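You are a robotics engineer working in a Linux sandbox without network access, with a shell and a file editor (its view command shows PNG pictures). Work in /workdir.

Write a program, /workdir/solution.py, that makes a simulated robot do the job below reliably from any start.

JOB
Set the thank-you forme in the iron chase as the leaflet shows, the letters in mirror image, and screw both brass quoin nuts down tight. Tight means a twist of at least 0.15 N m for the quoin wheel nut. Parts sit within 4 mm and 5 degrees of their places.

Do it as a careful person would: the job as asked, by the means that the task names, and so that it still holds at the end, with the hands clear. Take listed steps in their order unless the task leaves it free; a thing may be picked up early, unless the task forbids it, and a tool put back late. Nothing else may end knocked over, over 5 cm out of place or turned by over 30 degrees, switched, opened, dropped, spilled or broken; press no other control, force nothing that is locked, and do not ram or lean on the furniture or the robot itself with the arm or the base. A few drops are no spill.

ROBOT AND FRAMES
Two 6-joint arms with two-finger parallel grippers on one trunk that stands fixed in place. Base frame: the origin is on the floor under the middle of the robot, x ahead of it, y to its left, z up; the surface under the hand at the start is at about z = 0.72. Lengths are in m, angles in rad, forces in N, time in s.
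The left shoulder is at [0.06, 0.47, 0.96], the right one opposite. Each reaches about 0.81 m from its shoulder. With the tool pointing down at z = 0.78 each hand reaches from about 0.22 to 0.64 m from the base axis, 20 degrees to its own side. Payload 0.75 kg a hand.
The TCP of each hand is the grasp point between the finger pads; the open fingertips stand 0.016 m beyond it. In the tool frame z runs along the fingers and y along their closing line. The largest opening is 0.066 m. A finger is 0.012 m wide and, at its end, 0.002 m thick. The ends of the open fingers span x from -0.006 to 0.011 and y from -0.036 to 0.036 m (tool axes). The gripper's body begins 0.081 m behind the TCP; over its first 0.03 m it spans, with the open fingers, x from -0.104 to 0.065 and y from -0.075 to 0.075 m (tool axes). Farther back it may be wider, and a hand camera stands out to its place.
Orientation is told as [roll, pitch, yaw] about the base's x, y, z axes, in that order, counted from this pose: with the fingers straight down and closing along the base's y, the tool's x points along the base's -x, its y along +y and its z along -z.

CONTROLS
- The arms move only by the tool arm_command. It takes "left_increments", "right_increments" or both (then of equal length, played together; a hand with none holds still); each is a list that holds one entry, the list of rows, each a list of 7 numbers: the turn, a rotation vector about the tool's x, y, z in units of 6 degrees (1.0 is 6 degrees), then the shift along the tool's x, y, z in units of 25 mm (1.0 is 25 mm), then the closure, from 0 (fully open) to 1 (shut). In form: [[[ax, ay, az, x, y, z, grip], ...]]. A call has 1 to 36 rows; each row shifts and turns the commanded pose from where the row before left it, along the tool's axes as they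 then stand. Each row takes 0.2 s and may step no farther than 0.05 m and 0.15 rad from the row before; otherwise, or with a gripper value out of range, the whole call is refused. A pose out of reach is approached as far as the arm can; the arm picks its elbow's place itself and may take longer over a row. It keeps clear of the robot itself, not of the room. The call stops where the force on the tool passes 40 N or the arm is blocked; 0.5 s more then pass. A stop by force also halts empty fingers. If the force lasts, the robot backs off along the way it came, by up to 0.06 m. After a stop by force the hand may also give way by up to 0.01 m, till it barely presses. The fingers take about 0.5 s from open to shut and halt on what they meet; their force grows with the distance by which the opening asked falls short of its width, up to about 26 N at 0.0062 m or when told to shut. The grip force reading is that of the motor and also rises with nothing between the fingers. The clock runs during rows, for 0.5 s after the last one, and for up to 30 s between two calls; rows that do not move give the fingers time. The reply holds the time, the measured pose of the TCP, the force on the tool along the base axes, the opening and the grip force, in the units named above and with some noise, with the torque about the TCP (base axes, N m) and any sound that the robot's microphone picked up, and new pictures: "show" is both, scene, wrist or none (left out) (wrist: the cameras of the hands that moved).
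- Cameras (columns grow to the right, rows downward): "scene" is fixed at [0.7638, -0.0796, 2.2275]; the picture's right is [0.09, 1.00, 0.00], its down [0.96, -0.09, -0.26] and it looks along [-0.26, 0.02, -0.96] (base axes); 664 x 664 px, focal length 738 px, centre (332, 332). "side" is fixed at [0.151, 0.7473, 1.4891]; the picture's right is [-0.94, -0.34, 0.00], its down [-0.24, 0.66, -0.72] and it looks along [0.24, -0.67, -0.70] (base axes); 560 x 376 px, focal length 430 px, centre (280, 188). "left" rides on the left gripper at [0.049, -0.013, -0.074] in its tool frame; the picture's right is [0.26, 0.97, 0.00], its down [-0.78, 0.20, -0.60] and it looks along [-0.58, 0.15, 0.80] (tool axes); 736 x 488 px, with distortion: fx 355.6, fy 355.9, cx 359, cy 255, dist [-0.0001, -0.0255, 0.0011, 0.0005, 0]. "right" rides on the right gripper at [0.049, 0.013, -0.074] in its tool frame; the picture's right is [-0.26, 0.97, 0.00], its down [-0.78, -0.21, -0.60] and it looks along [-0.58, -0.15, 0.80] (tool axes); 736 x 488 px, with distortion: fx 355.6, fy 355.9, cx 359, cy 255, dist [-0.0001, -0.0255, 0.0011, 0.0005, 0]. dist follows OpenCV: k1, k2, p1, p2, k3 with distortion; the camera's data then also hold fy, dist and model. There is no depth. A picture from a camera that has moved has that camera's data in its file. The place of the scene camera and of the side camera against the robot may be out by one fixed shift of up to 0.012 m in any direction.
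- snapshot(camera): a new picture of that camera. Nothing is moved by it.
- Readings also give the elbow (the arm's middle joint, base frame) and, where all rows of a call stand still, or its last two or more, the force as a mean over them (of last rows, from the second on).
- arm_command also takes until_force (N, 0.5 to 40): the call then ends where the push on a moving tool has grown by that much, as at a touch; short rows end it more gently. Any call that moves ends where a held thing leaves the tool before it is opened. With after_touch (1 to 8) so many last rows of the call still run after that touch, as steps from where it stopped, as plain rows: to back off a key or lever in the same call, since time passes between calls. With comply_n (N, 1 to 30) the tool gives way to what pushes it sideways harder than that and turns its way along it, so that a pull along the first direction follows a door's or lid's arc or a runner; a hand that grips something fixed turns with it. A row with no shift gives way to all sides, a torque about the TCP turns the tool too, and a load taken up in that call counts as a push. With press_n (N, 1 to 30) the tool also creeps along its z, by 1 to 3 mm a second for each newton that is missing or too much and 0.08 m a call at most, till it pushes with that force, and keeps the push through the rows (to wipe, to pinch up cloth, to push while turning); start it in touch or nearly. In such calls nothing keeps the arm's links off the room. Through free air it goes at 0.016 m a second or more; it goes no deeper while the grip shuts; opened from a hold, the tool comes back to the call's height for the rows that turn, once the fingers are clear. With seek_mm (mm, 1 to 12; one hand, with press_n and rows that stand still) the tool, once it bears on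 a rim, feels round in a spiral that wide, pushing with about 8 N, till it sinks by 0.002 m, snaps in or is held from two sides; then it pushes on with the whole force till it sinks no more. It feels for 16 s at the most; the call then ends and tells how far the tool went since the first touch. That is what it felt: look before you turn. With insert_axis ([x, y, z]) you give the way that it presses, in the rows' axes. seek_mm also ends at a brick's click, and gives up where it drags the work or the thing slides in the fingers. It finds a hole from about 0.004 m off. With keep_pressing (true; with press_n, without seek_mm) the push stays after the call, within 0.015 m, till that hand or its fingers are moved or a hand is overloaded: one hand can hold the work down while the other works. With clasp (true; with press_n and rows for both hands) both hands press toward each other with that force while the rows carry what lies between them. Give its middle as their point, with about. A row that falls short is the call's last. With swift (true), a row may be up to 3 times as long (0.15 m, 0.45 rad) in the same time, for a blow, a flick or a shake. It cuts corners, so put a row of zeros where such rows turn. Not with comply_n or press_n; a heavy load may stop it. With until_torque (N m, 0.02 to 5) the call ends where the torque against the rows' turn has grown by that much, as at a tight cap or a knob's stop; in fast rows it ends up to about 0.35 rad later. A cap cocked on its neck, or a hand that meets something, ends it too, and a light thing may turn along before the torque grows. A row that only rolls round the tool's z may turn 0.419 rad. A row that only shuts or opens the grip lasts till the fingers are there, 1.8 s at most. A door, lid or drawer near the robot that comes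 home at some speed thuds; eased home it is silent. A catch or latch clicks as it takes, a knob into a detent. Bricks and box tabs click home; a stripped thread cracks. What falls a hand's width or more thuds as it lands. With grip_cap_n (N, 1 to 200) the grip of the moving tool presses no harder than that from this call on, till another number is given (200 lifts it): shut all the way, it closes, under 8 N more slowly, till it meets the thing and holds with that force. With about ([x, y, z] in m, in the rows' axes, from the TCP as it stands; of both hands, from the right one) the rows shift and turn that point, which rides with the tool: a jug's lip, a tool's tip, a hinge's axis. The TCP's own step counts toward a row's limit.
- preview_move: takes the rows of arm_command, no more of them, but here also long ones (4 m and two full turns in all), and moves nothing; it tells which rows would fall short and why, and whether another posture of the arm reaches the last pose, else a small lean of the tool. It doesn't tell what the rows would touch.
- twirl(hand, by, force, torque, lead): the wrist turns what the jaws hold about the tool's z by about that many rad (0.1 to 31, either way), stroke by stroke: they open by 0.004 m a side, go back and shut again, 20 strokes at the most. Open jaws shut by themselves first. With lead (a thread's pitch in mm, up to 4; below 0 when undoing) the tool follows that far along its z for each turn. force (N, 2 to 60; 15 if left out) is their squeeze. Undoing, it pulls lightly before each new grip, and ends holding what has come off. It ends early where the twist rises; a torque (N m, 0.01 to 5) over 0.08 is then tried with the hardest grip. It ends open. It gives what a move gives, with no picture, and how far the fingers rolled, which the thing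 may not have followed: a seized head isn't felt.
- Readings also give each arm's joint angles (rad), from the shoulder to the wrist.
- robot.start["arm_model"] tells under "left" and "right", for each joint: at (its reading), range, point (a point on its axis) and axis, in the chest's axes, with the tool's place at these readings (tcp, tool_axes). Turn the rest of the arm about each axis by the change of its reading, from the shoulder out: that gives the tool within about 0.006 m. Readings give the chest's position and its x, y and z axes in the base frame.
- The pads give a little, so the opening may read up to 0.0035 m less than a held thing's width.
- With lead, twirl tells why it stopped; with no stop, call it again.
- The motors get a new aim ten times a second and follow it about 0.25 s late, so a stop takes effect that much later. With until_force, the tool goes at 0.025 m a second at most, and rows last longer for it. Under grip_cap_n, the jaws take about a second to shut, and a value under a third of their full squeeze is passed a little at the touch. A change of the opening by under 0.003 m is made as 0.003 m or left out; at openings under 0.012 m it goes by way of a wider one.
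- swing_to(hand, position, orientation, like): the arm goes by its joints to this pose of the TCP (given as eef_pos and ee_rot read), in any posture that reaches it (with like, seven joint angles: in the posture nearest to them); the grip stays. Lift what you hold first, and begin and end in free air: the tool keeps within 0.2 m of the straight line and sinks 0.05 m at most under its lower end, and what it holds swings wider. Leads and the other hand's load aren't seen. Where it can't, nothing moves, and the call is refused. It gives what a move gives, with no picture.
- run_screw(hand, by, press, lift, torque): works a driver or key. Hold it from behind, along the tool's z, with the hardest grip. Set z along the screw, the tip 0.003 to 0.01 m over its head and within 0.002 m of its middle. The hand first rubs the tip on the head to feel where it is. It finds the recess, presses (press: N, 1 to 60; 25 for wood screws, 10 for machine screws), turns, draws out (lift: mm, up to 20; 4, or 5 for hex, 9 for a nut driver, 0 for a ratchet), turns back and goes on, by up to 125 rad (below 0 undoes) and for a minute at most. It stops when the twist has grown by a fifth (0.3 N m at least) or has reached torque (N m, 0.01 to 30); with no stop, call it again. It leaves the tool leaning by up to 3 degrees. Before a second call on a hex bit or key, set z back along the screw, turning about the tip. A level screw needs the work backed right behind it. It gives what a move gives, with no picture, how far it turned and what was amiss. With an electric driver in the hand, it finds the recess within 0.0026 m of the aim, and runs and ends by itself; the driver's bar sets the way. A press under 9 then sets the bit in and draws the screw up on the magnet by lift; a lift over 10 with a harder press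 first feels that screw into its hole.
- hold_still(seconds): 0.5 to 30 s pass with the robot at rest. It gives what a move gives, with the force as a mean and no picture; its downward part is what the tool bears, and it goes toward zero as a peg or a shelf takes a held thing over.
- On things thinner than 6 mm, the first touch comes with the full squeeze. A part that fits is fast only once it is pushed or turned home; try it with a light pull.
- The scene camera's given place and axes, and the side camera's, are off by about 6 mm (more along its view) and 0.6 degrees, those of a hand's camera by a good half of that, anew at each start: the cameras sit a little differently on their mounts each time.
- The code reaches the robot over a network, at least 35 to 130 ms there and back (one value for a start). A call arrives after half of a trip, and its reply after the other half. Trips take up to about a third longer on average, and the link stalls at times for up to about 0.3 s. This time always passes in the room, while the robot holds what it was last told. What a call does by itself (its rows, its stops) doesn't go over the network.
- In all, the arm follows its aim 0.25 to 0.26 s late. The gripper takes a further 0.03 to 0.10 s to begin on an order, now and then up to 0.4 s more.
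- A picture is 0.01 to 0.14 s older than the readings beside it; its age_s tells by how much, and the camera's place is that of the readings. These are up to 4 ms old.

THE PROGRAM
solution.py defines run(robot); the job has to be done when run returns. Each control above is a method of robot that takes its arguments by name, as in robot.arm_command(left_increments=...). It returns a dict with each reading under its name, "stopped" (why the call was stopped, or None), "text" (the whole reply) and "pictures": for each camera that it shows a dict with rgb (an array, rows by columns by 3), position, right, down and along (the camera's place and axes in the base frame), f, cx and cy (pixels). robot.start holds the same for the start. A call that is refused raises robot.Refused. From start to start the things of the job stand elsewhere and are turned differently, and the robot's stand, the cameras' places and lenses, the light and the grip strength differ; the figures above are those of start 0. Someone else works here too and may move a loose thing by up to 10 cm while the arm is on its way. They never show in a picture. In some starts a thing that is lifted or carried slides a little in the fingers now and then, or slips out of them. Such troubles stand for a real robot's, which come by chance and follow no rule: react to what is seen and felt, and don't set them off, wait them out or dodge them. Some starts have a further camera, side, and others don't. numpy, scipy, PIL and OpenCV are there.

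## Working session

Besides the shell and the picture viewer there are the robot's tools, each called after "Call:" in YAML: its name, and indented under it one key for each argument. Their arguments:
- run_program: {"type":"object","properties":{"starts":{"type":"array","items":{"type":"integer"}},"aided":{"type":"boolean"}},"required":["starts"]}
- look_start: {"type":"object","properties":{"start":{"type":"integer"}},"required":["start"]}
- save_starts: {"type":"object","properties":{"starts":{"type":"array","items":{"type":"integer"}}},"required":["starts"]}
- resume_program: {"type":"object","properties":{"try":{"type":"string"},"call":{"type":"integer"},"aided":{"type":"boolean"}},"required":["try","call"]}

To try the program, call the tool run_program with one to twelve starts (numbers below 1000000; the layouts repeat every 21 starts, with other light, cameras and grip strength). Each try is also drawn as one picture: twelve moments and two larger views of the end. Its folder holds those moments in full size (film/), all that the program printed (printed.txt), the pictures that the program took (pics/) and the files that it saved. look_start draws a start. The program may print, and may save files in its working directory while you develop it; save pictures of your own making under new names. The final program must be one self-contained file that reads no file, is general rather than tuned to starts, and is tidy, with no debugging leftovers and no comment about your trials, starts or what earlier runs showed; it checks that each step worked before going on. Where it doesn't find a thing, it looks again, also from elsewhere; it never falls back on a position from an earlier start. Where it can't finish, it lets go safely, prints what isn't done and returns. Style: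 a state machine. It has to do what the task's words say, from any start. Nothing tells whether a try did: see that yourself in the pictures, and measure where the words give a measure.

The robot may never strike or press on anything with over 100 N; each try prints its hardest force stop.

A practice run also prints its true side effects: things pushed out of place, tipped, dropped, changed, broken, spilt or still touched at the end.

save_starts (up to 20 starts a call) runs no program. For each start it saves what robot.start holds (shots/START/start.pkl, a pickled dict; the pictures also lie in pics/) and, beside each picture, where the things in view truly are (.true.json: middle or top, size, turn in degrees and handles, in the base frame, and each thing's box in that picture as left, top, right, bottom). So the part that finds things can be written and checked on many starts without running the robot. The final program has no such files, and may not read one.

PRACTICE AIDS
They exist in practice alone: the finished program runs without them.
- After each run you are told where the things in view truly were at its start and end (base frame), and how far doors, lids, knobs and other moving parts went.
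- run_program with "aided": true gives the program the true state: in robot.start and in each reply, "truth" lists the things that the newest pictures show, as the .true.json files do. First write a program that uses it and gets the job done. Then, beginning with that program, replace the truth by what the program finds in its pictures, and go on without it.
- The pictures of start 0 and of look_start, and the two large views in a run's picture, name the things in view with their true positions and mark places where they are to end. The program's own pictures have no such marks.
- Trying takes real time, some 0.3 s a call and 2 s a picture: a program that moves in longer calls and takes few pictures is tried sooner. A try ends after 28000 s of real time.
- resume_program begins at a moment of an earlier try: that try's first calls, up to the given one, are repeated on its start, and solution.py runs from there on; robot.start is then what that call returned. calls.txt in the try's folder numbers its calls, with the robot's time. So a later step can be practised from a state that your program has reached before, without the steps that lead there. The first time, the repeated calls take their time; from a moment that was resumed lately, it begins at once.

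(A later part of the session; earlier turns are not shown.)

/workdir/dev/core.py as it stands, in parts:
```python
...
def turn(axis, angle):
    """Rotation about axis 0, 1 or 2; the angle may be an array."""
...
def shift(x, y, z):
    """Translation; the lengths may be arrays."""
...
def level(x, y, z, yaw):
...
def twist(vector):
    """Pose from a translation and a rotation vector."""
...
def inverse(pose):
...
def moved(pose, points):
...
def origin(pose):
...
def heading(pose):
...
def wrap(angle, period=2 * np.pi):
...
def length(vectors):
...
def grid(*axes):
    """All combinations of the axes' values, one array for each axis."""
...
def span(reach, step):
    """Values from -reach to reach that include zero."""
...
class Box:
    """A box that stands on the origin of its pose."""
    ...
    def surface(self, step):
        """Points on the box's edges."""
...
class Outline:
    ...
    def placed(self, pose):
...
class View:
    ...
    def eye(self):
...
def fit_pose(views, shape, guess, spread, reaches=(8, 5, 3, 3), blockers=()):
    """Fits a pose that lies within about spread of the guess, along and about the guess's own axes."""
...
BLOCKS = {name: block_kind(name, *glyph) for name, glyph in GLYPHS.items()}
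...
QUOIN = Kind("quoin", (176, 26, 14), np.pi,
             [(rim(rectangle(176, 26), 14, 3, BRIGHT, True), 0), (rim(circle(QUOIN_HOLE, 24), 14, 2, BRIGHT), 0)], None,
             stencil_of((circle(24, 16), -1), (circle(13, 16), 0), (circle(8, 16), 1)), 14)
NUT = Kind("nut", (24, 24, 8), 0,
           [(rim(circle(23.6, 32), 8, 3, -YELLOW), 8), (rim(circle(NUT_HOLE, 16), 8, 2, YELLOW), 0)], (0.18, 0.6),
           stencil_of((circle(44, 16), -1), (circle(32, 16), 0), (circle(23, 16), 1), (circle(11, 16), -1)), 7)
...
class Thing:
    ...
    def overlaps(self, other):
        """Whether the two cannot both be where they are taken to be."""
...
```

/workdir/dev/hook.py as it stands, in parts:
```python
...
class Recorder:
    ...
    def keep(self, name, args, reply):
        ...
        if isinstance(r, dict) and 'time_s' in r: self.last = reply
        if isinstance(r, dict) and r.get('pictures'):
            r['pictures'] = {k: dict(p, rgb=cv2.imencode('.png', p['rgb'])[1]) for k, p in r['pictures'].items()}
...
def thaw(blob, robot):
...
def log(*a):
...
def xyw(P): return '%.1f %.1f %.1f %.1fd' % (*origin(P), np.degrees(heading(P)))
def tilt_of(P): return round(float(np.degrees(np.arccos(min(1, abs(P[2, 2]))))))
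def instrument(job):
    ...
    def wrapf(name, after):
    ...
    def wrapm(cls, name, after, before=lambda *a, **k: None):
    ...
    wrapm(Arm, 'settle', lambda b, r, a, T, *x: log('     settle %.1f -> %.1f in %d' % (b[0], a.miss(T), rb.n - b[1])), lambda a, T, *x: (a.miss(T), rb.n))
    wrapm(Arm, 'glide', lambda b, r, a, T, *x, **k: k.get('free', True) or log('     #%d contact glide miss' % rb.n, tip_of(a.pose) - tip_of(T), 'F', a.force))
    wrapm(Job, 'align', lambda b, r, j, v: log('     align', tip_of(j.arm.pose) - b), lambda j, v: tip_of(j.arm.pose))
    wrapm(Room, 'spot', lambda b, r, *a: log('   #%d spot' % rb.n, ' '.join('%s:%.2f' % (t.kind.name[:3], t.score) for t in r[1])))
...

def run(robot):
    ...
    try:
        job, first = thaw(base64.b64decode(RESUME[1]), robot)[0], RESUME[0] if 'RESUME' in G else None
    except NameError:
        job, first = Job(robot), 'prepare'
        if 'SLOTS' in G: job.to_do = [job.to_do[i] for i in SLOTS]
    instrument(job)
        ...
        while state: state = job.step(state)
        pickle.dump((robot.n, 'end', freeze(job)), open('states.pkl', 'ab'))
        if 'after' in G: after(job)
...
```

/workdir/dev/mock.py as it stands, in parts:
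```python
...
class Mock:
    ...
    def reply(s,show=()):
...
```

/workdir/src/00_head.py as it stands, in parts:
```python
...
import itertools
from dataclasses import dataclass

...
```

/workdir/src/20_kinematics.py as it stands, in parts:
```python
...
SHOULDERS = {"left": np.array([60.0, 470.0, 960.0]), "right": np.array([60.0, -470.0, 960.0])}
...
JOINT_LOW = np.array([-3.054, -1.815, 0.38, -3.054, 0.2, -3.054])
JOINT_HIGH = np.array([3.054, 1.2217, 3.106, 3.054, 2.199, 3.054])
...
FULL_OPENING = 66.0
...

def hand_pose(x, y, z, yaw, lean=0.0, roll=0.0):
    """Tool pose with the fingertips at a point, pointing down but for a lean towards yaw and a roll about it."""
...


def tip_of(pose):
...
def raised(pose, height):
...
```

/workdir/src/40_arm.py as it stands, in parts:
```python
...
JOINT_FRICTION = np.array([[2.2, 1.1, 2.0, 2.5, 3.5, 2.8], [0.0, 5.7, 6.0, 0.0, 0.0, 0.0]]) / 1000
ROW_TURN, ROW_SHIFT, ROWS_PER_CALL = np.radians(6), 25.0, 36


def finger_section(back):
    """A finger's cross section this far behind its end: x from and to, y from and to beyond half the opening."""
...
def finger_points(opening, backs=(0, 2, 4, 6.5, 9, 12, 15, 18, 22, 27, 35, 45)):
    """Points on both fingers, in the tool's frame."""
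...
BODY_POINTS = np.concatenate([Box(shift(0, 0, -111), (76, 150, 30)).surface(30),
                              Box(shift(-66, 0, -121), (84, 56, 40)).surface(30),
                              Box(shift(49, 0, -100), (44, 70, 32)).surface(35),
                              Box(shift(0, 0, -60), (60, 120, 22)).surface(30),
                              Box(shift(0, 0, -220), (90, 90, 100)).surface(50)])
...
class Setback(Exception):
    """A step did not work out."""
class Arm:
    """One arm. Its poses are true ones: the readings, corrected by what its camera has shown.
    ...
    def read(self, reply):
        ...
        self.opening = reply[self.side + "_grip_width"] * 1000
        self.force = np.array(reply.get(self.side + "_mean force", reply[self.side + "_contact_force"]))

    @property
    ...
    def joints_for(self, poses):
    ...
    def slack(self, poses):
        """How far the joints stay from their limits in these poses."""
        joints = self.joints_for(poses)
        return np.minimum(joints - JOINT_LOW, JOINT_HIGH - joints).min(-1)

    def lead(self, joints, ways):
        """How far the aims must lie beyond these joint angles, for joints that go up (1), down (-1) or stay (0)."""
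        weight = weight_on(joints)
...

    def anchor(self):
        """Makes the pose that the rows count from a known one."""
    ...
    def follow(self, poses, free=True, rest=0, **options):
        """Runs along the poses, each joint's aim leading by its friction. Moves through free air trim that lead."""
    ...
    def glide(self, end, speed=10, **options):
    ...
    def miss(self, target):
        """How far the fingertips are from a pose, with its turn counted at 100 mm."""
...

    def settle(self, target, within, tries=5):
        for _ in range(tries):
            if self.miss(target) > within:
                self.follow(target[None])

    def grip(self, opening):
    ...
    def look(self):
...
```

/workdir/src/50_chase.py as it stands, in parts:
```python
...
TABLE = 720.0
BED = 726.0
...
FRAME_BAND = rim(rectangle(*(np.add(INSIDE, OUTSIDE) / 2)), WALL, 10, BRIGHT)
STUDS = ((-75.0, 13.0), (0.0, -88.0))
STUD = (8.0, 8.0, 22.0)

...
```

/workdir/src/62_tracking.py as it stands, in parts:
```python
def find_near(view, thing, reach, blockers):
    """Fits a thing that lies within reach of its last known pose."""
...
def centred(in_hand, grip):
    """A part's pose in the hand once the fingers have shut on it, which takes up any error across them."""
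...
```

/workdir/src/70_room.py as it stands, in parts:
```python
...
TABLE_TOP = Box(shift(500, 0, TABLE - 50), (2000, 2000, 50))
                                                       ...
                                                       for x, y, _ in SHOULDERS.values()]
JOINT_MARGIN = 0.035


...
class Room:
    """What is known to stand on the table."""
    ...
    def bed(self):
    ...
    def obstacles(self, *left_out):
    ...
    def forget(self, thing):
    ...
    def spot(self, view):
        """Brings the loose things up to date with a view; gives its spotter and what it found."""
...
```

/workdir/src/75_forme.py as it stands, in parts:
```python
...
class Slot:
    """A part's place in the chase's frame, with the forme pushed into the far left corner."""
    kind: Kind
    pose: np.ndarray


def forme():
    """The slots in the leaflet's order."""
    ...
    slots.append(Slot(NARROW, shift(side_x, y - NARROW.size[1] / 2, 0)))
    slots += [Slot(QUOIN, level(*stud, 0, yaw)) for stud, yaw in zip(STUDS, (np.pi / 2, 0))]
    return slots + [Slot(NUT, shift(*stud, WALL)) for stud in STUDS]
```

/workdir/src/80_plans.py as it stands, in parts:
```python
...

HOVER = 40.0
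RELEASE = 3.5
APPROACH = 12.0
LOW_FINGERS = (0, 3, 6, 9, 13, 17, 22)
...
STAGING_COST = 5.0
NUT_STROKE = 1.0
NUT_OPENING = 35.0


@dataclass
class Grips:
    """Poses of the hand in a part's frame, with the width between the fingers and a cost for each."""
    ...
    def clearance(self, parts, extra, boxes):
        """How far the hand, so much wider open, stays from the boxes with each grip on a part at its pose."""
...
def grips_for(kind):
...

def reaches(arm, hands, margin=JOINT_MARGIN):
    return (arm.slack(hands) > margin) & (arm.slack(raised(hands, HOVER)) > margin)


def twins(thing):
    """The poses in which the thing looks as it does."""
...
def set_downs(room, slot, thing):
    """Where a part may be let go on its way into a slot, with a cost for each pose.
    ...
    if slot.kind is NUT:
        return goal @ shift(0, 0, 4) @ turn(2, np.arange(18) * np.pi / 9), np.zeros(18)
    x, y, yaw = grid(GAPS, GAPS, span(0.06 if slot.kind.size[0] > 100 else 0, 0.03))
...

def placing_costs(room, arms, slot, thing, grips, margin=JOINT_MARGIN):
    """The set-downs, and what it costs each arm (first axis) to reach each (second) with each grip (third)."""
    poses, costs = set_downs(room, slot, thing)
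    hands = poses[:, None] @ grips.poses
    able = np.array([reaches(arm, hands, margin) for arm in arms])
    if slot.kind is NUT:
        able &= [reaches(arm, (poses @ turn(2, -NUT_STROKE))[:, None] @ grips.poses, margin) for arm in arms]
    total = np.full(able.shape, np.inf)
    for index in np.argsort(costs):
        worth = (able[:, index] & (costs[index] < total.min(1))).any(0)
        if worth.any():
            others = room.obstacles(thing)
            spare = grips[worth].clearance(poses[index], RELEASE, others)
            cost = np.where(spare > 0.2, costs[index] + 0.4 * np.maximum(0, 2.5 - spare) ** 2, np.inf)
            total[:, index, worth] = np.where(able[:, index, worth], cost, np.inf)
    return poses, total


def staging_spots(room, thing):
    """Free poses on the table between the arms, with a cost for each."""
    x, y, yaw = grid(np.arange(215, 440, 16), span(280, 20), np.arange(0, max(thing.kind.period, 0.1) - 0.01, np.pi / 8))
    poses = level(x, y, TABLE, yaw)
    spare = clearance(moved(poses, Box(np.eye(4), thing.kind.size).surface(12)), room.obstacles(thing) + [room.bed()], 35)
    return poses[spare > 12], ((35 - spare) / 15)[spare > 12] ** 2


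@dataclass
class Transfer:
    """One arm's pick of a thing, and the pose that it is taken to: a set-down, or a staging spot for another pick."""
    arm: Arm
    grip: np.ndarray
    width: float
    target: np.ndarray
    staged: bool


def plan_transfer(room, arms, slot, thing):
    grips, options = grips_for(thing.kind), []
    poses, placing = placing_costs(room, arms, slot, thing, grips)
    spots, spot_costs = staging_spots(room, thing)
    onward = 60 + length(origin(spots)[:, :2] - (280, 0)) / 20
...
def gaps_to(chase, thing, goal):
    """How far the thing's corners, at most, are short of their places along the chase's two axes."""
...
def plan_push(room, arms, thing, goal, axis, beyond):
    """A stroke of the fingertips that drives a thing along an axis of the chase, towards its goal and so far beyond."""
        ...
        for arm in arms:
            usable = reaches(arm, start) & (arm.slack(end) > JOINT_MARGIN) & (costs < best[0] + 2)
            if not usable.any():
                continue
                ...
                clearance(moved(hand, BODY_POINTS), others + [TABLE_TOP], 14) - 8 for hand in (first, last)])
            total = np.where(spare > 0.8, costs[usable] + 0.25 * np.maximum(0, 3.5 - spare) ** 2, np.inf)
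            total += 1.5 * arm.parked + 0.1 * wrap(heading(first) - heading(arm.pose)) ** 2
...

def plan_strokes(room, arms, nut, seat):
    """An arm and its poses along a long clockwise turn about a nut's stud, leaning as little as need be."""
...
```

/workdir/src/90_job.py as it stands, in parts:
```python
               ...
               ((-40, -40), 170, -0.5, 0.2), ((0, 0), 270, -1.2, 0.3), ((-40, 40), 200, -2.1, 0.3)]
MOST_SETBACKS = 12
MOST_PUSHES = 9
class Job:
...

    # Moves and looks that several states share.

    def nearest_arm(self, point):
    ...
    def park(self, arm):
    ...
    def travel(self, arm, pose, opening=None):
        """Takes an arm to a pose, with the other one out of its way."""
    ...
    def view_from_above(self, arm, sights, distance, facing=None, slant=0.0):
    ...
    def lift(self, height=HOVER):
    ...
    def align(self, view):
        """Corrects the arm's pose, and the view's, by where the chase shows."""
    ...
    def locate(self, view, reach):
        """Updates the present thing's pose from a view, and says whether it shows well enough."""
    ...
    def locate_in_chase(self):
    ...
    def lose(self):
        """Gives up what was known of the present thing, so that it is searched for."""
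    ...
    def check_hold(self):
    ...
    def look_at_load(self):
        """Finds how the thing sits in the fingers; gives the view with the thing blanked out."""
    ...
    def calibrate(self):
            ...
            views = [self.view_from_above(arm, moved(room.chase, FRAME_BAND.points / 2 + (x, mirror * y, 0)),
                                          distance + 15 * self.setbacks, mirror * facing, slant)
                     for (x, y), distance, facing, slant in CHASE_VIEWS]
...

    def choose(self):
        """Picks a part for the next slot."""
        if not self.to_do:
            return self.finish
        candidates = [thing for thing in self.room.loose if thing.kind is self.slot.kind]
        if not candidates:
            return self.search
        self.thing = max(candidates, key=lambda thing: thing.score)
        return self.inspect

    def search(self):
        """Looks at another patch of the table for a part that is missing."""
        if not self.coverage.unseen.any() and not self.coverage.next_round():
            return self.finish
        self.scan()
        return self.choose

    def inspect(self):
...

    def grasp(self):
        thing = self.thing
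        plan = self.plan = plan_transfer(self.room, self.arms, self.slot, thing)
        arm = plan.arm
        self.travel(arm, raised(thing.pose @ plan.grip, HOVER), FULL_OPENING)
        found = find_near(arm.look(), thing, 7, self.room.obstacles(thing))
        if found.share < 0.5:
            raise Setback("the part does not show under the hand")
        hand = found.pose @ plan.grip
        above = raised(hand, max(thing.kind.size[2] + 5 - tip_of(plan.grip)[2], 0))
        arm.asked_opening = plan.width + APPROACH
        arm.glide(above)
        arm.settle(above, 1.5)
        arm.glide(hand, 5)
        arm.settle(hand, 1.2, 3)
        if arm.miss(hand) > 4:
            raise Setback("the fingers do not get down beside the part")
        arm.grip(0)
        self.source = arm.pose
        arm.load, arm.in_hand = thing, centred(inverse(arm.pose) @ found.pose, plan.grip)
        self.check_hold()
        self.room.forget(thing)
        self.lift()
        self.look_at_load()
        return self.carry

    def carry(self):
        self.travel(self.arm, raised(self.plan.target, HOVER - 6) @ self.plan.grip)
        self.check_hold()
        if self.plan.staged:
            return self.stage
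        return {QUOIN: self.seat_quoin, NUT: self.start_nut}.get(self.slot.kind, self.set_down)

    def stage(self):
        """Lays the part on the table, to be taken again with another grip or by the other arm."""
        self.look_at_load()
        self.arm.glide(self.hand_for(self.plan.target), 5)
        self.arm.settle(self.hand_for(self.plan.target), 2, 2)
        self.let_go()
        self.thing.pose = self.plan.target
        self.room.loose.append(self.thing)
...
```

```bash
cd /workdir; cp -r src tmp/src_v1; python - <<'EOF'
import re
def sub(f,a,b,n=1):
    s=open('src/'+f).read(); assert s.count(a)>=1,(f,a); open('src/'+f,'w').write(s.replace(a,b) if n==0 else s.replace(a,b,n))
sub('50_chase.py','STUDS = ((-75.0, 13.0), (0.0, -88.0))\nSTUD = (8.0, 8.0, 22.0)','STUDS = ((-75.1, 13.3), (0.0, -88.2))\nSTUD = (8.0, 8.0, 22.7)')
sub('40_arm.py','''    def settle(self, target, within, tries=5):
        for _ in range(tries):
            if self.miss(target) > within:
                self.follow(target[None])
''','''    def settle(self, target, within, tries=3):
        for _ in range(tries):
            if self.miss(target) > within:
                self.follow(target[None])

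    def height_over(self, target):
        return tip_of(self.pose)[2] - tip_of(target)[2]

    def descend(self, target):
        """Goes down to a pose, with a second push if need be, and says whether it got there."""
        self.glide(target, 4, free=False)
        if self.height_over(target) > 2:
            self.follow(raised(target, -1.5)[None], free=False)
        return self.height_over(target) < 3
''')
sub('40_arm.py','''        self.force = np.array(reply.get(self.side + "_mean force", reply[self.side + "_contact_force"]))
''','''        self.torque = -np.dot(reply[self.side + "_ft_torque"], self.reading[:3, 2])
''')
sub('40_arm.py','''    def lead(self, joints, ways):''','''    def strain(self, poses, margin=JOINT_MARGIN):
        """What it costs to work in these poses: more where the arm is stretched and unsteady, endless out of reach."""
        able = (self.slack(poses) > margin) & (self.slack(raised(poses, HOVER)) > margin)
        return np.where(able, 12 * np.maximum(0, 0.9 - self.joints_for(poses)[..., 2]) ** 2, np.inf)

    def lead(self, joints, ways):''')
sub('40_arm.py','ROW_TURN, ROW_SHIFT, ROWS_PER_CALL = np.radians(6), 25.0, 36\n','ROW_TURN, ROW_SHIFT, ROWS_PER_CALL = np.radians(6), 25.0, 36\nJOINT_MARGIN = 0.035\nHOVER = 40.0\n')
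sub('40_arm.py','''        able = (self.slack(poses) > margin) & (self.slack(raised(poses, HOVER)) > margin)
        return np.where(able, 12 * np.maximum(0, 0.9 - self.joints_for(poses)[..., 2]) ** 2, np.inf)
''','''        joints = self.joints_for(poses)
        able = slack_of(joints) > margin
        able[able] = self.slack(raised(poses[able], HOVER)) > margin
        return np.where(able, 12 * np.maximum(0, 0.9 - joints[..., 2]) ** 2, np.inf)
''')
sub('40_arm.py','''        """How far the joints stay from their limits in these poses."""
        joints = self.joints_for(poses)
        return np.minimum(joints - JOINT_LOW, JOINT_HIGH - joints).min(-1)
''','''        return slack_of(self.joints_for(poses))
''')
sub('20_kinematics.py','def hand_pose(','''def slack_of(joints):
    """How far the joints stay from their limits."""
    return np.minimum(joints - JOINT_LOW, JOINT_HIGH - joints).min(-1)


def hand_pose(''')
sub('70_room.py','JOINT_MARGIN = 0.035\n','')
sub('80_plans.py','HOVER = 40.0\n','')
sub('80_plans.py','''def reaches(arm, hands, margin=JOINT_MARGIN):
    return (arm.slack(hands) > margin) & (arm.slack(raised(hands, HOVER)) > margin)


''','')
s=open('src/80_plans.py').read()
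a=s.index('def placing_costs'); b=s.index('@dataclass\nclass Push')
s=s[:a]+'''def placing_costs(room, arms, slot, thing, grips, margin=JOINT_MARGIN):
    """The set-downs, and what it costs each arm (first axis) to reach each (second) with each grip (third)."""
    poses, costs = set_downs(room, slot, thing)
    ends = [poses, poses @ turn(2, -NUT_START)] if slot.kind is NUT else [poses]
    strains = np.max([[arm.strain(end[:, None] @ grips.poses, margin) for arm in arms] for end in ends], 0)
    total, others = np.full(strains.shape, np.inf), room.obstacles(thing)
    for index in np.argsort(costs):
        worth = (costs[index] + strains[:, index] < total.min(1)).any(0)
        if worth.any():
            spare = grips[worth].clearance(poses[index], RELEASE, others)
            cost = np.where(spare > 0.2, costs[index] + 0.4 * np.maximum(0, 2.5 - spare) ** 2, np.inf)
            total[:, index, worth] = cost + strains[:, index, worth]
    return poses, total


def staging_spots(room, thing, period):
    """Free poses on the table between the arms, turned by up to period, with a cost for each."""
    x, y, yaw = grid(np.arange(215, 440, 16), span(280, 20), np.arange(0, max(period, 0.1) - 0.01, np.pi / 8))
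    poses = level(x, y, TABLE, yaw)
    spare = clearance(moved(poses, Box(np.eye(4), thing.kind.size).surface(12)), room.obstacles(thing) + [room.bed()], 35)
    return poses[spare > 12], ((35 - spare) / 15)[spare > 12] ** 2


@dataclass
class Transfer:
    """One arm's pick of a thing at a pose, and where it is taken: to a set-down, or to a staging spot for another pick."""
    arm: Arm
    pose: np.ndarray
    grip: np.ndarray
    width: float
    target: np.ndarray
    staged: bool


def plan_transfer(room, arms, slot, thing):
    grips, options, others = grips_for(thing.kind), [], room.obstacles(thing)
    poses, placing = placing_costs(room, arms, slot, thing, grips)
    spots, spot_costs = staging_spots(room, thing, thing.kind.period)
    onward = 60 + length(origin(spots)[:, :2] - BETWEEN_ARMS) / 20
    at_spots = [arm.strain(spots[:, None] @ grips.poses) for arm in arms]
    for strains, costs in zip(at_spots, placing.min(1, initial=np.inf) + grips.costs):
        onward = np.minimum(onward, (strains + costs).min(1))
    for pose, (index, arm) in itertools.product(twins(thing), enumerate(arms)):
        spare = grips.clearance(pose, APPROACH, others)
        picking = np.where(spare > 0.5, grips.costs + 0.1 * (6 - spare) ** 2 + arm.strain(pose @ grips.poses), np.inf)
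        staging = at_spots[index] + (spot_costs + onward + STAGING_COST)[:, None]
        for targets, costs, staged in ((poses, placing[index] + picking, False), (spots, staging + picking, True)):
            for best in np.argsort(costs, axis=None)[:40]:
                target, grip = np.unravel_index(best, costs.shape)
                if not staged or grips[[grip]].clearance(targets[target], APPROACH, others)[0] > 2:
                    options.append((costs[target, grip],
                                    Transfer(arm, pose, grips.poses[grip], grips.widths[grip], targets[target], staged)))
                    break
    cost, transfer = min(options, key=lambda option: option[0], default=(np.inf, None))
    if cost == np.inf:
        raise Setback("no way to take it")
    return transfer


def plan_delivery(room, slot, plan, lay_aside):
    """The plan, fitted to the grip that the hand really has. Where that won't do, the load goes to a staging spot."""
    arm, thing = plan.arm, plan.arm.load
    grip = inverse(arm.in_hand)
    if not (plan.staged or lay_aside):
        held = Grips(grip[None], np.array([plan.width]), np.zeros(1))
        poses, costs = placing_costs(room, [arm], slot, thing, held, JOINT_MARGIN / 3)
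        if costs.min(initial=np.inf) < np.inf:
            return replace(plan, target=poses[costs.argmin()])
    spots, costs = staging_spots(room, thing, 2 * np.pi)
    if plan.staged:
        costs += length(origin(spots - plan.target)) + 50 * np.abs(wrap(heading(spots) - heading(plan.target)))
    costs += length(origin(spots)[:, :2] - BETWEEN_ARMS) / 50 + arm.strain(spots @ grip, JOINT_MARGIN / 3)
    if costs.min(initial=np.inf) == np.inf:
        raise Setback("no room to lay it down")
    return replace(plan, target=spots[costs.argmin()], staged=True)


'''+s[b:]
s=s.replace('NUT_STROKE = 1.0\n','BETWEEN_ARMS = (280, 0)\nNUT_START = 1.0\n')
s=s.replace('''            usable = reaches(arm, start) & (arm.slack(end) > JOINT_MARGIN) & (costs < best[0] + 2)
''','''            strained = costs + (arm.strain(start) + arm.strain(end)) / 2
            usable = strained < best[0]
''').replace('total = np.where(spare > 0.8, costs[usable] +','total = np.where(spare > 0.8, strained[usable] +')
a=s.index('def plan_strokes')
s=s[:a]+'''def plan_stroke(room, arms, nut, seat):
    """An arm and its poses along a long clockwise turn about a nut's stud, leaning as little as need be."""
    yaws, options = -np.arange(0, 4 * np.pi, 0.13), []
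    fingers, others = finger_points(NUT_OPENING, LOW_FINGERS), room.obstacles(nut)
    for arm, lean in itertools.product(arms, np.arange(0, 0.75, 0.05)):
        hands = seat @ turn(2, yaws) @ hand_pose(4 * np.tan(lean), 0, 2.5 + 5 * np.sin(lean), 0, lean)
        strains = arm.strain(hands)
        usable = ((strains < 1.2) & (clearance(moved(hands, fingers), others, 3) > 1.5)
                  & (clearance(moved(hands, BODY_POINTS), others + [TABLE_TOP], 10) > 8))
        usable[1:] &= np.abs(np.diff(arm.joints_for(hands), axis=0)).max(1) < 0.3
        runs, count = ndimage.label(usable)
        if count:
            run = np.flatnonzero(runs == np.bincount(runs)[1:].argmax() + 1)
            run = run[max(0, len(run) // 2 - 15):][:30]
            options.append((15 / len(run) + 4 * lean + strains[run].mean() / 2, arm, hands[run]))
    if not options:
        raise Setback("no way to turn the nut")
    return min(options, key=lambda option: option[0])[1:]
'''
s=s.replace("return goal @ shift(0, 0, 4) @","return goal @ shift(0, 0, 5) @")
open('src/80_plans.py','w').write(s)
sub('00_head.py','import dataclass','import dataclass, replace')
sub('75_forme.py','''    """A part's place in the chase's frame, with the forme pushed into the far left corner."""
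    kind: Kind
    pose: np.ndarray
''','''    """A part's place in the chase's frame, with the forme pushed into the far left corner, and the gap it may keep."""
    kind: Kind
    pose: np.ndarray
    play: float = 1.5
    setbacks: int = 0
''')
sub('75_forme.py','''    slots += [Slot(QUOIN''','''    for slot in (slots[0], slots[-2], slots[-1]):
        slot.play = 0.7
    slots += [Slot(QUOIN''')
open('src/62_tracking.py','a').write('''

def find_on_stud(view, seat):
    """Fits a nut that is somewhere on the stud over this seat."""
    return max((fit_pose([view], NUT.shape, raised(seat, height), [0.6, 0.6, 2, 0, 0, 0], (8, 5, 4))
                for height in (0, 3, 6, 9)), key=lambda found: found.matched)
''')
s=open('src/90_job.py').read()
a=s.index('MOST_SETBACKS = 12'); b=s.index('    # Moves and looks')
s=s[:a]+'''MOST_SETBACKS = 16
MOST_PUSHES = 10
MOST_STROKES = 70
TIGHT = 0.22


class Job:
    """The state machine. A state is a method that does one step, checks it and returns the next state."""

    def __init__(self, robot):
        self.robot, self.room = robot, Room()
        self.arms = [Arm(robot, side) for side in SHOULDERS]
        self.arm = self.arms[0]
        self.to_do = forme()
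        self.calibration = self.coverage = None
        self.thing = self.plan = None
        self.expected = []
        self.reviewed = False
        self.refusals = self.strokes = self.firm_strokes = 0

    @property
    def slot(self):
        return self.to_do[0]

    @property
    def goal(self):
        return self.room.chase @ self.slot.pose

    def run(self):
        state = self.prepare
        while state:
            state = self.step(state)
        if self.to_do:
            print("Not done:", ", ".join(slot.kind.name for slot in self.to_do))

    def step(self, state):
        try:
            return state()
        except (Setback, self.robot.Refused) as setback:
            print(f"{state.__name__}: {setback}")
            if not self.to_do or self.slot.setbacks > MOST_SETBACKS + 4:
                return None
            self.slot.setbacks += 1
            return self.recover

'''+s[b:]
s=s.replace('distance + 15 * self.setbacks','distance + 15 * self.slot.setbacks')
a=s.index('    def choose(self)'); b=s.index('    def search(self)')
s=s[:a]+'''    def choose(self):
        """Takes up the next slot: with the part that is in it already, or with one from the table."""
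        if not self.to_do or self.slot.setbacks > MOST_SETBACKS:
            return self.finish
        slot, self.strokes, self.firm_strokes = self.slot, 0, 0
        if slot in self.room.placed:
            self.thing = self.room.placed[slot]
            return {QUOIN: self.check_quoin, NUT: self.screw}.get(slot.kind, self.nudge)
        if not self.reviewed and (slot.kind is QUOIN or slot.setbacks > 1):
            return self.review
        candidates = [thing for thing in self.room.loose if thing.kind is slot.kind]
        if not candidates:
            return self.search
        self.thing = max(candidates, key=lambda thing: thing.score)
        return self.inspect

'''+s[b:]
a=s.index('    def grasp(self)')
s=s[:a]+'''    def grasp(self):
        thing = self.thing
        plan = self.plan = plan_transfer(self.room, self.arms, self.slot, thing)
        arm, thing.pose = plan.arm, plan.pose
        self.travel(arm, raised(thing.pose @ plan.grip, HOVER), FULL_OPENING)
        found = find_near(arm.look(), thing, 7, self.room.obstacles(thing))
        if found.share < 0.5:
            raise Setback("the part does not show under the hand")
        hand = found.pose @ plan.grip
        above = raised(hand, max(thing.kind.size[2] + 5 - tip_of(plan.grip)[2], 0))
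        arm.asked_opening = plan.width + APPROACH
        arm.glide(above)
        arm.settle(above, 2.5)
        if not arm.descend(hand):
            raise Setback("the fingers do not get down beside the part")
        arm.settle(hand, 2, 2)
        arm.grip(0)
        arm.load, arm.in_hand = thing, centred(inverse(arm.pose) @ found.pose, plan.grip)
        self.check_hold()
        self.room.forget(thing)
        self.lift()
        self.look_at_load()
        self.refusals = 0
        return self.carry

    def carry(self):
        """Takes the load to its slot; or to a free spot, if it needs another grip or the slot keeps refusing it."""
        lay_aside = self.refusals >= (2 if self.slot.kind not in (QUOIN, NUT) else 4) or self.slot.setbacks > MOST_SETBACKS
        self.plan = plan_delivery(self.room, self.slot, self.plan, lay_aside)
        self.travel(self.arm, raised(self.hand_for(self.plan.target), HOVER - 6))
        self.check_hold()
        if self.plan.staged:
            self.reviewed &= not lay_aside
            return self.stage
        self.refusals += 1
        return {QUOIN: self.seat_quoin, NUT: self.start_nut}.get(self.slot.kind, self.set_down)

    def stage(self):
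        """Lays the part on the table, to be taken again with another grip or by the other arm."""
        self.look_at_load()
        if not self.arm.descend(self.hand_for(raised(self.plan.target, -0.5))):
            self.room.loose.append(Thing(BLOCKS["L"], self.plan.target))
            raise Setback("something lies on the spot")
        self.let_go()
        self.thing.pose, self.thing.score = self.plan.target, 1.0
        self.room.loose.append(self.thing)
        return self.choose

    def line_up(self, height):
        """Brings the load this far over its set-down, by a fresh look at it and at the chase."""
        self.align(self.look_at_load())
        hand = raised(self.hand_for(self.plan.target), height)
        self.arm.glide(hand)
        self.arm.settle(hand, 1.5)

    def lower(self, height):
        """Lowers the load to this height over its set-down, and says whether it got there."""
        there = self.arm.descend(raised(self.hand_for(self.plan.target), height))
        self.check_hold()
        return there

    def leave_in_chase(self, pose):
        self.let_go()
        self.thing.pose = pose
        self.room.placed[self.slot] = self.thing
        return self.choose

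    def set_down(self):
        """Lays the part on the chase's bed, near its slot."""
        self.line_up(25)
        if not self.lower(-0.5):
            raise Setback("the part does not get down to the bed")
        self.reviewed = False
        return self.leave_in_chase(level(*origin(self.thing.pose)[:2], BED, heading(self.thing.pose)))

    def nudge(self):
        """Pushes the part towards the far left corner, a stroke at a time, until it sits in its slot."""
        thing, room = self.thing, self.room
        self.locate_in_chase()
        gaps = gaps_to(room.chase, thing, self.goal)
        for axis in np.argsort(-gaps):
            if gaps[axis] > self.slot.play + 0.15 * max(0, self.strokes - 4) and self.strokes < MOST_PUSHES:
                push = plan_push(room, self.arms, thing, self.goal, axis, min(4 + self.strokes, 9))
                if push:
                    self.push(push)
                    return self.nudge
        if gaps.max() > 3.5 and self.strokes == MOST_PUSHES:
            raise Setback("the part does not go into its slot")
        for slot, other in room.placed.items():
            if other is not thing and other.overlaps(thing):
                other.pose = room.chase @ slot.pose
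        return self.next_slot

    def push(self, push):
        arm = push.arm
        self.strokes += 1
        self.travel(arm, raised(push.start, 24), push.opening)
        arm.settle(raised(push.start, 24), 2.5)
        if arm.descend(push.start):
            arm.glide(push.end, 2.5, free=False)
            self.expected = [push.outcome]
            back = origin(push.start - push.end)
            arm.glide(shift(*back * min(1, 11 / length(back))) @ push.end, free=False)
        self.lift()

    def review(self):
        """Looks the forme over; every part that is not at home in its slot is taken up again."""
        room, astray = self.room, []
        sights = moved(room.chase, FRAME_BAND.points * 0.8)
        view = self.view_from_above(self.nearest_arm(origin(room.chase)), sights, 240)
        if view:
            self.align(view)
            for slot, self.thing in room.placed.items():
                if slot.kind not in (QUOIN, NUT):
                    self.expected = [room.chase @ slot.pose]
                    if not self.locate(view, 4) or gaps_to(room.chase, self.thing, room.chase @ slot.pose).max() > slot.play:
                        astray.append(slot)
        self.to_do, self.expected, self.reviewed = astray + self.to_do, [], True
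        return self.choose

    def seat_quoin(self):
        """Lowers the quoin over its stud as far as the fingers can follow, and lets it drop home."""
        self.line_up(18)
        if not self.lower(8):
            raise Setback("the quoin does not go over its stud")
        if not self.lower(-1):
            raise Setback("the quoin does not go in beside the forme")
        return self.leave_in_chase(self.goal)

    def check_quoin(self):
        self.locate_in_chase()
        return self.next_slot

    def start_nut(self):
        """Stands the nut on its stud and turns it on, so far that a light pull does not lift it."""
        arm, seat = self.arm, self.goal
        self.line_up(8)
        self.lower(0)
        turns = seat @ turn(2, -np.linspace(0, NUT_START, 10)) @ inverse(seat)
        arm.follow(turns @ self.hand_for(self.plan.target), free=False)
        turned_on = arm.pose
        arm.glide(raised(turned_on, 7), free=False)
        if arm.height_over(turned_on) > 3.5:
            raise Setback("the nut does not take the thread")
        arm.glide(turned_on, free=False)
        return self.leave_in_chase(raised(seat, 8))

    def screw(self):
        """Gives the nut one stroke, until it is down on the quoin and has twice held against the twist."""
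        nut, seat = self.thing, self.goal
        arm, hands = plan_stroke(self.room, self.arms, nut, seat)
        self.travel(arm, raised(hands[0], origin(nut.pose - seat)[2] + 9), NUT_OPENING)
        view = arm.look()
        self.align(view)
        found = find_on_stud(view, seat)
        if found.share < 0.6 or found.matched < 15:
            self.lose()
        nut.pose, height = found.pose, origin(found.pose - seat)[2]
        if self.firm_strokes >= 2 and height < 1.5:
            self.lift()
            return self.next_slot
        if self.strokes >= MOST_STROKES:
            raise Setback("the nut does not go down")
        self.strokes += 1
        hands = raised(hands, max(0, height - 1))
        arm.descend(hands[0])
        arm.settle(hands[0], 2.5)
        if arm.miss(hands[0]) < 4:
            arm.grip(0)
            if abs(arm.opening - NUT.size[1]) < 3.5:
                arm.follow(hands, free=False)
                self.firm_strokes = self.firm_strokes + 1 if arm.torque > TIGHT else 0
            arm.grip(NUT_OPENING)
        return self.screw

    def next_slot(self):
        self.to_do.pop(0)
        return self.choose

    def recover(self):
        """Gets the hand clear after a setback and goes on from what it holds."""
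        arm = self.arm
        if not arm.load:
            arm.grip(min(arm.opening + RELEASE, FULL_OPENING))
        self.lift(max(0, TABLE + 55 - tip_of(arm.pose)[2]))
        arm.anchor()
        if self.coverage is None:
            if self.slot.setbacks > MOST_SETBACKS:
                return self.finish
            return self.calibrate if self.calibration else self.prepare
        if arm.load:
            self.check_hold()
            return self.carry
        return self.choose

    def finish(self):
        for arm in self.arms:
            self.park(arm)


def run(robot):
    Job(robot).run()
'''
open('src/90_job.py','w').write(s)
EOF
cd dev; python - <<'EOF'
s=open('hook.py').read()
s=s.replace("""    wrapm(Arm, 'glide', lambda b, r, a, T, *x, **k: k.get('free', True) or log('     #%d contact glide miss' % rb.n, tip_of(a.pose) - tip_of(T), 'F', a.force))
""","""    F = lambda a: np.array(a.reply[a.side + '_contact_force'])
    wrapm(Arm, 'follow', lambda b, r, a, T, *x, **k: k.get('free', True) or log('     #%d contact miss' % rb.n, tip_of(a.pose) - tip_of(T[-1]), 'F', F(a), 'tq %.2f' % a.torque, 'op %.1f' % a.opening, 'q3 %.2f' % a.joints[2]))
    wrapf('find_on_stud', lambda r, v, seat: log('   #%d on stud' % rb.n, origin(inverse(seat) @ r.pose), 'sh %.2f n %d' % (r.share, r.matched)))
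    wrapf('plan_stroke', lambda r, *a: job.strokes or log('   stroke', r[0].side, len(r[1]), 'tilt', tilt_of(r[1][0])))
    wrapf('plan_delivery', lambda p, room, slot, old, aside: np.allclose(p.target, old.target) or log('   delivery', 'staged' if p.staged else 'gap %s' % origin(job.goal - p.target)[:2], xyw(p.target)))
""")
s=s.replace("""        if isinstance(r, dict) and r.get('pictures'):""","""        if isinstance(r, dict) and name != 'start':
            for l in r.get('text', '').split('\\n'):
                if l and l != 'taken' and not l.startswith(('left', 'right', 'time', 'chest', 'truth')): log('   >> #%d' % self.n, l[:200])
        if isinstance(r, dict) and r.get('pictures'):""")
s=s.replace("""        pickle.dump((robot.n, 'end'""","""        print('to do', len(job.to_do))
        pickle.dump((robot.n, 'end'""")
s=s.replace("""    try:
        job, first = thaw(base64.b64decode(RESUME[1]), robot)[0], RESUME[0] if 'RESUME' in G else None
    except NameError:
""","""    if 'RESUME' in G:
        job, first = thaw(base64.b64decode(RESUME[1]), robot)[0], RESUME[0]
        if 'before' in G: before(job)
    else:
""")
open('hook.py','w').write(s)
EOF
cat mock.py | head -120; cat t21.py
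```

```text
"""Crude stand-in for the robot: catches exceptions and logic slips only."""
import sys,os,json,glob,pickle
sys.path.insert(0,'/workdir/dev')
from fake import *
from common import load
COL={'wide furniture':(190,165,125),'narrow furniture':(92,70,61),'reglet':(170,70,66),'quoin':(170,170,172),'nut':(175,145,75)}
class Mock:
    class Refused(Exception): pass
    def __init__(s,i,seed=0,slip=0):
        s.st=load(i); s.rs=np.random.default_rng(seed); v=View(s.st['pictures']['scene']); s.slip=slip
        s.room=Room(); s.room.chase=find_chase(v)[0]@level(4,-3,0,.01); s.leaf=find_leaflet(v)[0]; s.room.leaflet=leaflet_box(s.leaf)
        T=json.load(open(glob.glob(f'/workdir/shots/{i}/pics/*scene.true.json')[0])); T=T if isinstance(T,list) else [x for x in T.values() if isinstance(x,list)][0]
        s.things=s.room.loose=true_things(T)
        need=[x.kind for x in forme()]+[BLOCKS['E'],BLOCKS['L']]
        for t in s.things: need.remove(t.kind)
        for k in need:
            while True:
                t=Thing(k,level(s.rs.uniform(260,620),s.rs.uniform(-600,600),TABLE,s.rs.uniform(-3,3)))
                if clearance(t.box.surface(8)[None],s.room.obstacles()+[s.room.bed()])[0]>25: s.things.append(t); break
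        h=Holder(); h.start=s.st; s.A={k:Arm(h,k) for k in SHOULDERS}; s.t=0
        for a in s.A.values(): a.errors[:6]=s.rs.normal(size=6)*[.01,.004,.004,.03,.03,.03]; a.held=None; a.cmd=a.reading; a.noise=0
        s.start=s.reply(list(SHOULDERS))
    def draw(s,a):
        p=dict(s.st['pictures'][a.side]); v=View(p,a.pose@a.mount); K=2; im=np.full((488*K,736*K,3),128,np.uint8)
        def poly(P,c):
            P=np.concatenate([np.linspace(x,y,6)[:-1] for x,y in zip(P,np.roll(P,-1,0))])
            if ((P-v.eye)@v.pose[:3,2]).min()>15: cv2.fillPoly(im,[np.round(((v.project(P)+.5)*K-.5)*4).astype(np.int32)],c,shift=2)
        def prism(T,C,z0,z1,c):
            lo,hi=(moved(T,np.c_[C,np.full(len(C),z)]) for z in (z0,z1))
            for i in range(len(C)): poly(np.array([lo[i-1],lo[i],hi[i],hi[i-1]]),tuple(int(x*.75) for x in c))
            poly(hi,c)
        prism(s.room.bed().pose,rectangle(*PLATE),0,4.8,(150,150,150)); items=[]
        for w in s.room.walls(): items.append((w,lambda w=w:prism(w.pose,rectangle(*w.size[:2]),0,14,(55,55,58))))
        for w in s.room.studs(): items.append((Box(raised(w.pose,14),(8,8,8)),lambda w=w:prism(w.pose,circle(8,10),14,22,(200,200,200))))
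        def part(t):
            k=t.kind; flat=lambda C,z,c:poly(moved(t.pose,np.c_[C,np.full(len(C),z)]),c)
            if k.name in BLOCKS:
                prism(t.pose,rectangle(*k.size[:2]),0,20,(170,132,86)); f,*hs=(np.array(q,float)[::-1,::-1]*[1,-1] for q in GLYPHS[k.name][1:])
                prism(t.pose,f,20,23,(110,30,35) if k.name=='heart' else (45,40,38)); [flat(h,23,(170,132,86)) for h in hs]
            else:
                prism(t.pose,circle(24,20) if k is NUT else rectangle(*k.size[:2]),0,k.size[2],COL[k.name])
                if k in (NUT,QUOIN): flat(circle(9,16),k.size[2],(40,40,40))
        items+=[(t.box,lambda t=t:part(t)) for t in s.things]
        for b,f in sorted(items,key=lambda x:(round(origin(x[0].pose)[2]+x[0].size[2])//4,-x[0].distance(v.eye[None])[0])): f()
        for h in finger_hulls(a.opening): cv2.fillConvexPoly(im,cv2.convexHull(np.round(v.project(moved(a.pose,h))*K).astype(np.int32)),(20,20,20))
        p['rgb']=np.clip(cv2.resize(im,(736,488),interpolation=cv2.INTER_AREA)+s.rs.normal(0,1,(488,736,1)),0,255).astype(np.uint8); return p
    def reply(s,show=()):
        r=dict(time_s=s.t,stopped=None,text='',pictures={k:s.draw(s.A[k]) for k in show})
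        for k,a in s.A.items():
            P=forward(k,a.joints); r.update({k+'_eef_pos':origin(P)/1000,k+'_ee_rot':Rotation.from_matrix((P@DOWN)[:3,:3]).as_euler('xyz'),k+'_grip_width':a.opening/1000,k+'_contact_force':[0,0,3],k+'_ft_torque':[0,0,0],k+'_joint angles':[0]*7})
        if show: r['truth']=[dict(name=t.kind.name,centre=origin(t.pose@shift(0,0,7))/1000,foot_top_z=[origin(t.pose)[2]/1000],yaw=np.degrees(heading(t.pose))) for t in s.things]
        return r
    def snapshot(s,camera): return dict(pictures={'scene':s.st['pictures']['scene']})
    def drop(s,a):
        t=a.held; a.held=None; inside=(np.abs(moved(inverse(s.room.chase),origin(t.pose)[None])[0,:2])<110).all()
        t.pose=level(*origin(t.pose)[:2],(BED+14*(t.kind is NUT) if inside else TABLE),heading(t.pose))
    def shove(s,t,d,depth=0):
        old=t.pose; t.pose=shift(*d,0)@t.pose; P=t.box.surface(3)+[0,0,1]; P=P[P[:,2]<origin(t.pose)[2]+5]
        ok=clearance(P[None],s.room.walls())[0]>-.1
        for o in s.things:
            if ok and o is not t and length(origin(o.pose-t.pose))<130 and o.box.distance(P).min()<-.3 and o.box.distance(P-[*d,0]).min()>o.box.distance(P).min()+.1: ok=depth<6 and s.shove(o,d,depth+1)
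        if not ok:
            e=wrap(heading(old)-heading(s.room.chase),np.pi/2); t.pose=shift(*d*(abs(e)>.003)*.6,0)@old@turn(2,-np.clip(e,-.006,.006))
        return ok
    def row(s,a,g):
        q=backward(a.side,a.cmd); d=q-a.lead(q,0)-a.joints; fr=a.lead(q,1)-a.lead(q,0); step=np.sign(d)*np.maximum(np.abs(d)-fr,0)
        tip=tip_of(a.pose); a.joints=a.joints+step+(step!=0)*s.rs.normal(size=6)*.0008; move=tip_of(a.pose)-tip; want=66*(1-g)
        if a.held:
            a.held.pose=a.pose@a.rel
            if want>a.opening+2.5 or (s.rs.random()<s.slip and length(move)>8): s.drop(a); a.opening=want
            return
        for t in s.things:
            if length(origin(t.pose)-tip)>130: continue
            rel=inverse(a.pose)@t.pose; w=24 if t.kind is NUT else np.abs(rel[1,:2])@t.kind.size[:2]
            if want<w-4<a.opening and t.box.distance(tip_of(a.pose)[None])[0]<0 and abs(rel[1,3])<9:
                rel[1,3]=0; a.held,a.rel,a.opening=t,rel,w-1.5; t.pose=a.pose@rel; return
            if length(move[:2])>.2 and (origin(t.pose)-tip)[:2]@move[:2]>0:
                for _ in range(12):
                    if t.box.distance(moved(a.pose,finger_points(a.opening))).min()>0 or not s.shove(t,s.room.chase[:2,np.abs(move[:2]).argmax()]*np.sign(move[np.abs(move[:2]).argmax()])*.5): break
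        a.opening=want
    def arm_command(s,show=None,**k):
        sides=[x for x in SHOULDERS if x+'_increments' in k]
        for x in sides:
            a=s.A[x]; rows=k[x+'_increments'][0]; assert 1<=len(rows)<=36
            for row in rows:
                assert length(np.array(row[:3]))*ROW_TURN<.15 and length(np.array(row[3:6]))*25<50 and 0<=row[6]<=1
                a.cmd=a.cmd@twist(np.r_[np.array(row[3:6])*25,np.array(row[:3])*ROW_TURN]); s.row(a,row[6]); s.t+=.2
        s.t+=.6; return s.reply(sides if show else ())
    def swing_to(s,hand,position,orientation,like=None):
        a=s.A[hand]; a.cmd=frame(Rotation.from_euler('xyz',orientation).as_matrix()@DOWN[:3,:3],np.array(position)*1000); s.row(a,1-a.opening/66 if not a.held else 1); return s.reply()
    def hold_still(s,seconds): return s.reply()
if __name__=='__main__':
    i=int(sys.argv[1]); d=f'/workdir/tmp/mock{i}'; os.makedirs(d,exist_ok=True); os.chdir(d)
    G={'__name__':'builtins'}; exec(compile(open('/workdir/solution.py').read(),'/workdir/solution.py','exec'),G)
    m=Mock(i,slip=float(sys.argv[2]) if len(sys.argv)>2 else 0); G['run'](m)
    print('sim time',round(m.t),[ (sl.kind.name[:3],round(min(length(origin(t.pose-m.room.chase@sl.pose)) for t in m.things if t.kind is sl.kind),1)) for sl in forme()])
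from fake import *
from common import load
import json,time,sys,glob
np.set_printoptions(precision=1,suppress=True,linewidth=200)
def setup(i):
    r=Holder(); r.start=load(i); arms=[Arm(r,s) for s in SHOULDERS]; v=View(r.start['pictures']['scene']); room=Room(); room.chase=find_chase(v)[0]; room.leaflet=leaflet_box(find_leaflet(v)[0])
    T=json.load(open(glob.glob(f'/workdir/shots/{i}/pics/*scene.true.json')[0])); T=T if isinstance(T,list) else [x for x in T.values() if isinstance(x,list)][0]
    room.loose=true_things(T); return room,arms
def tilt(P): return round(np.degrees(np.arccos(-P[2,2])))
def dry(i):
    room,arms=setup(i); t0=time.time(); out=[f'{i} {origin(room.chase)[:2]}']
    for slot in forme():
        c=[t for t in room.loose if t.kind is slot.kind]
        thing=c[0] if c else Thing(slot.kind,level(450,330 if slot.kind.size[0]<100 else -640,720,.3)); s=slot.kind.name[:3]+':'
        try:
          for k in range(4):
            p=plan_transfer(room,arms,slot,thing); s+=f'{p.arm.side[0]}{tilt(p.grip)}'+(f'o{abs(tip_of(p.grip)[0]):.0f}' if abs(tip_of(p.grip)[0])>9 else ''); thing.pose=p.target
            for a in arms: a.parked=a is not p.arm
            if not p.staged: break
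            s+='>'
        except Setback: s+='FAIL'
        goal=room.chase@slot.pose; room.forget(thing); room.placed[slot]=thing
        if slot.kind not in (QUOIN,NUT) and 'FAIL' not in s:
            d=origin(inverse(room.chase)@goal-inverse(room.chase)@thing.pose); s+=f'({d[0]:.0f},{d[1]:.0f})'
            for ax in np.argsort(-d[:2]):
                q=plan_push(room,arms,thing,goal,ax,3); s+='NONE' if q is None else f'{q.arm.side[0]}{tilt(q.start)}'; thing.pose=room.chase@shift(*(d*np.eye(3)[ax]))@inverse(room.chase)@thing.pose
        thing.pose=goal; out.append(s)
    return ' '.join(out)+f' {time.time()-t0:.0f}s'
if __name__=='__main__':
    from multiprocessing import Pool
    for s in Pool(2).imap(dry,map(int,sys.argv[1:])): print(s,flush=True)
```

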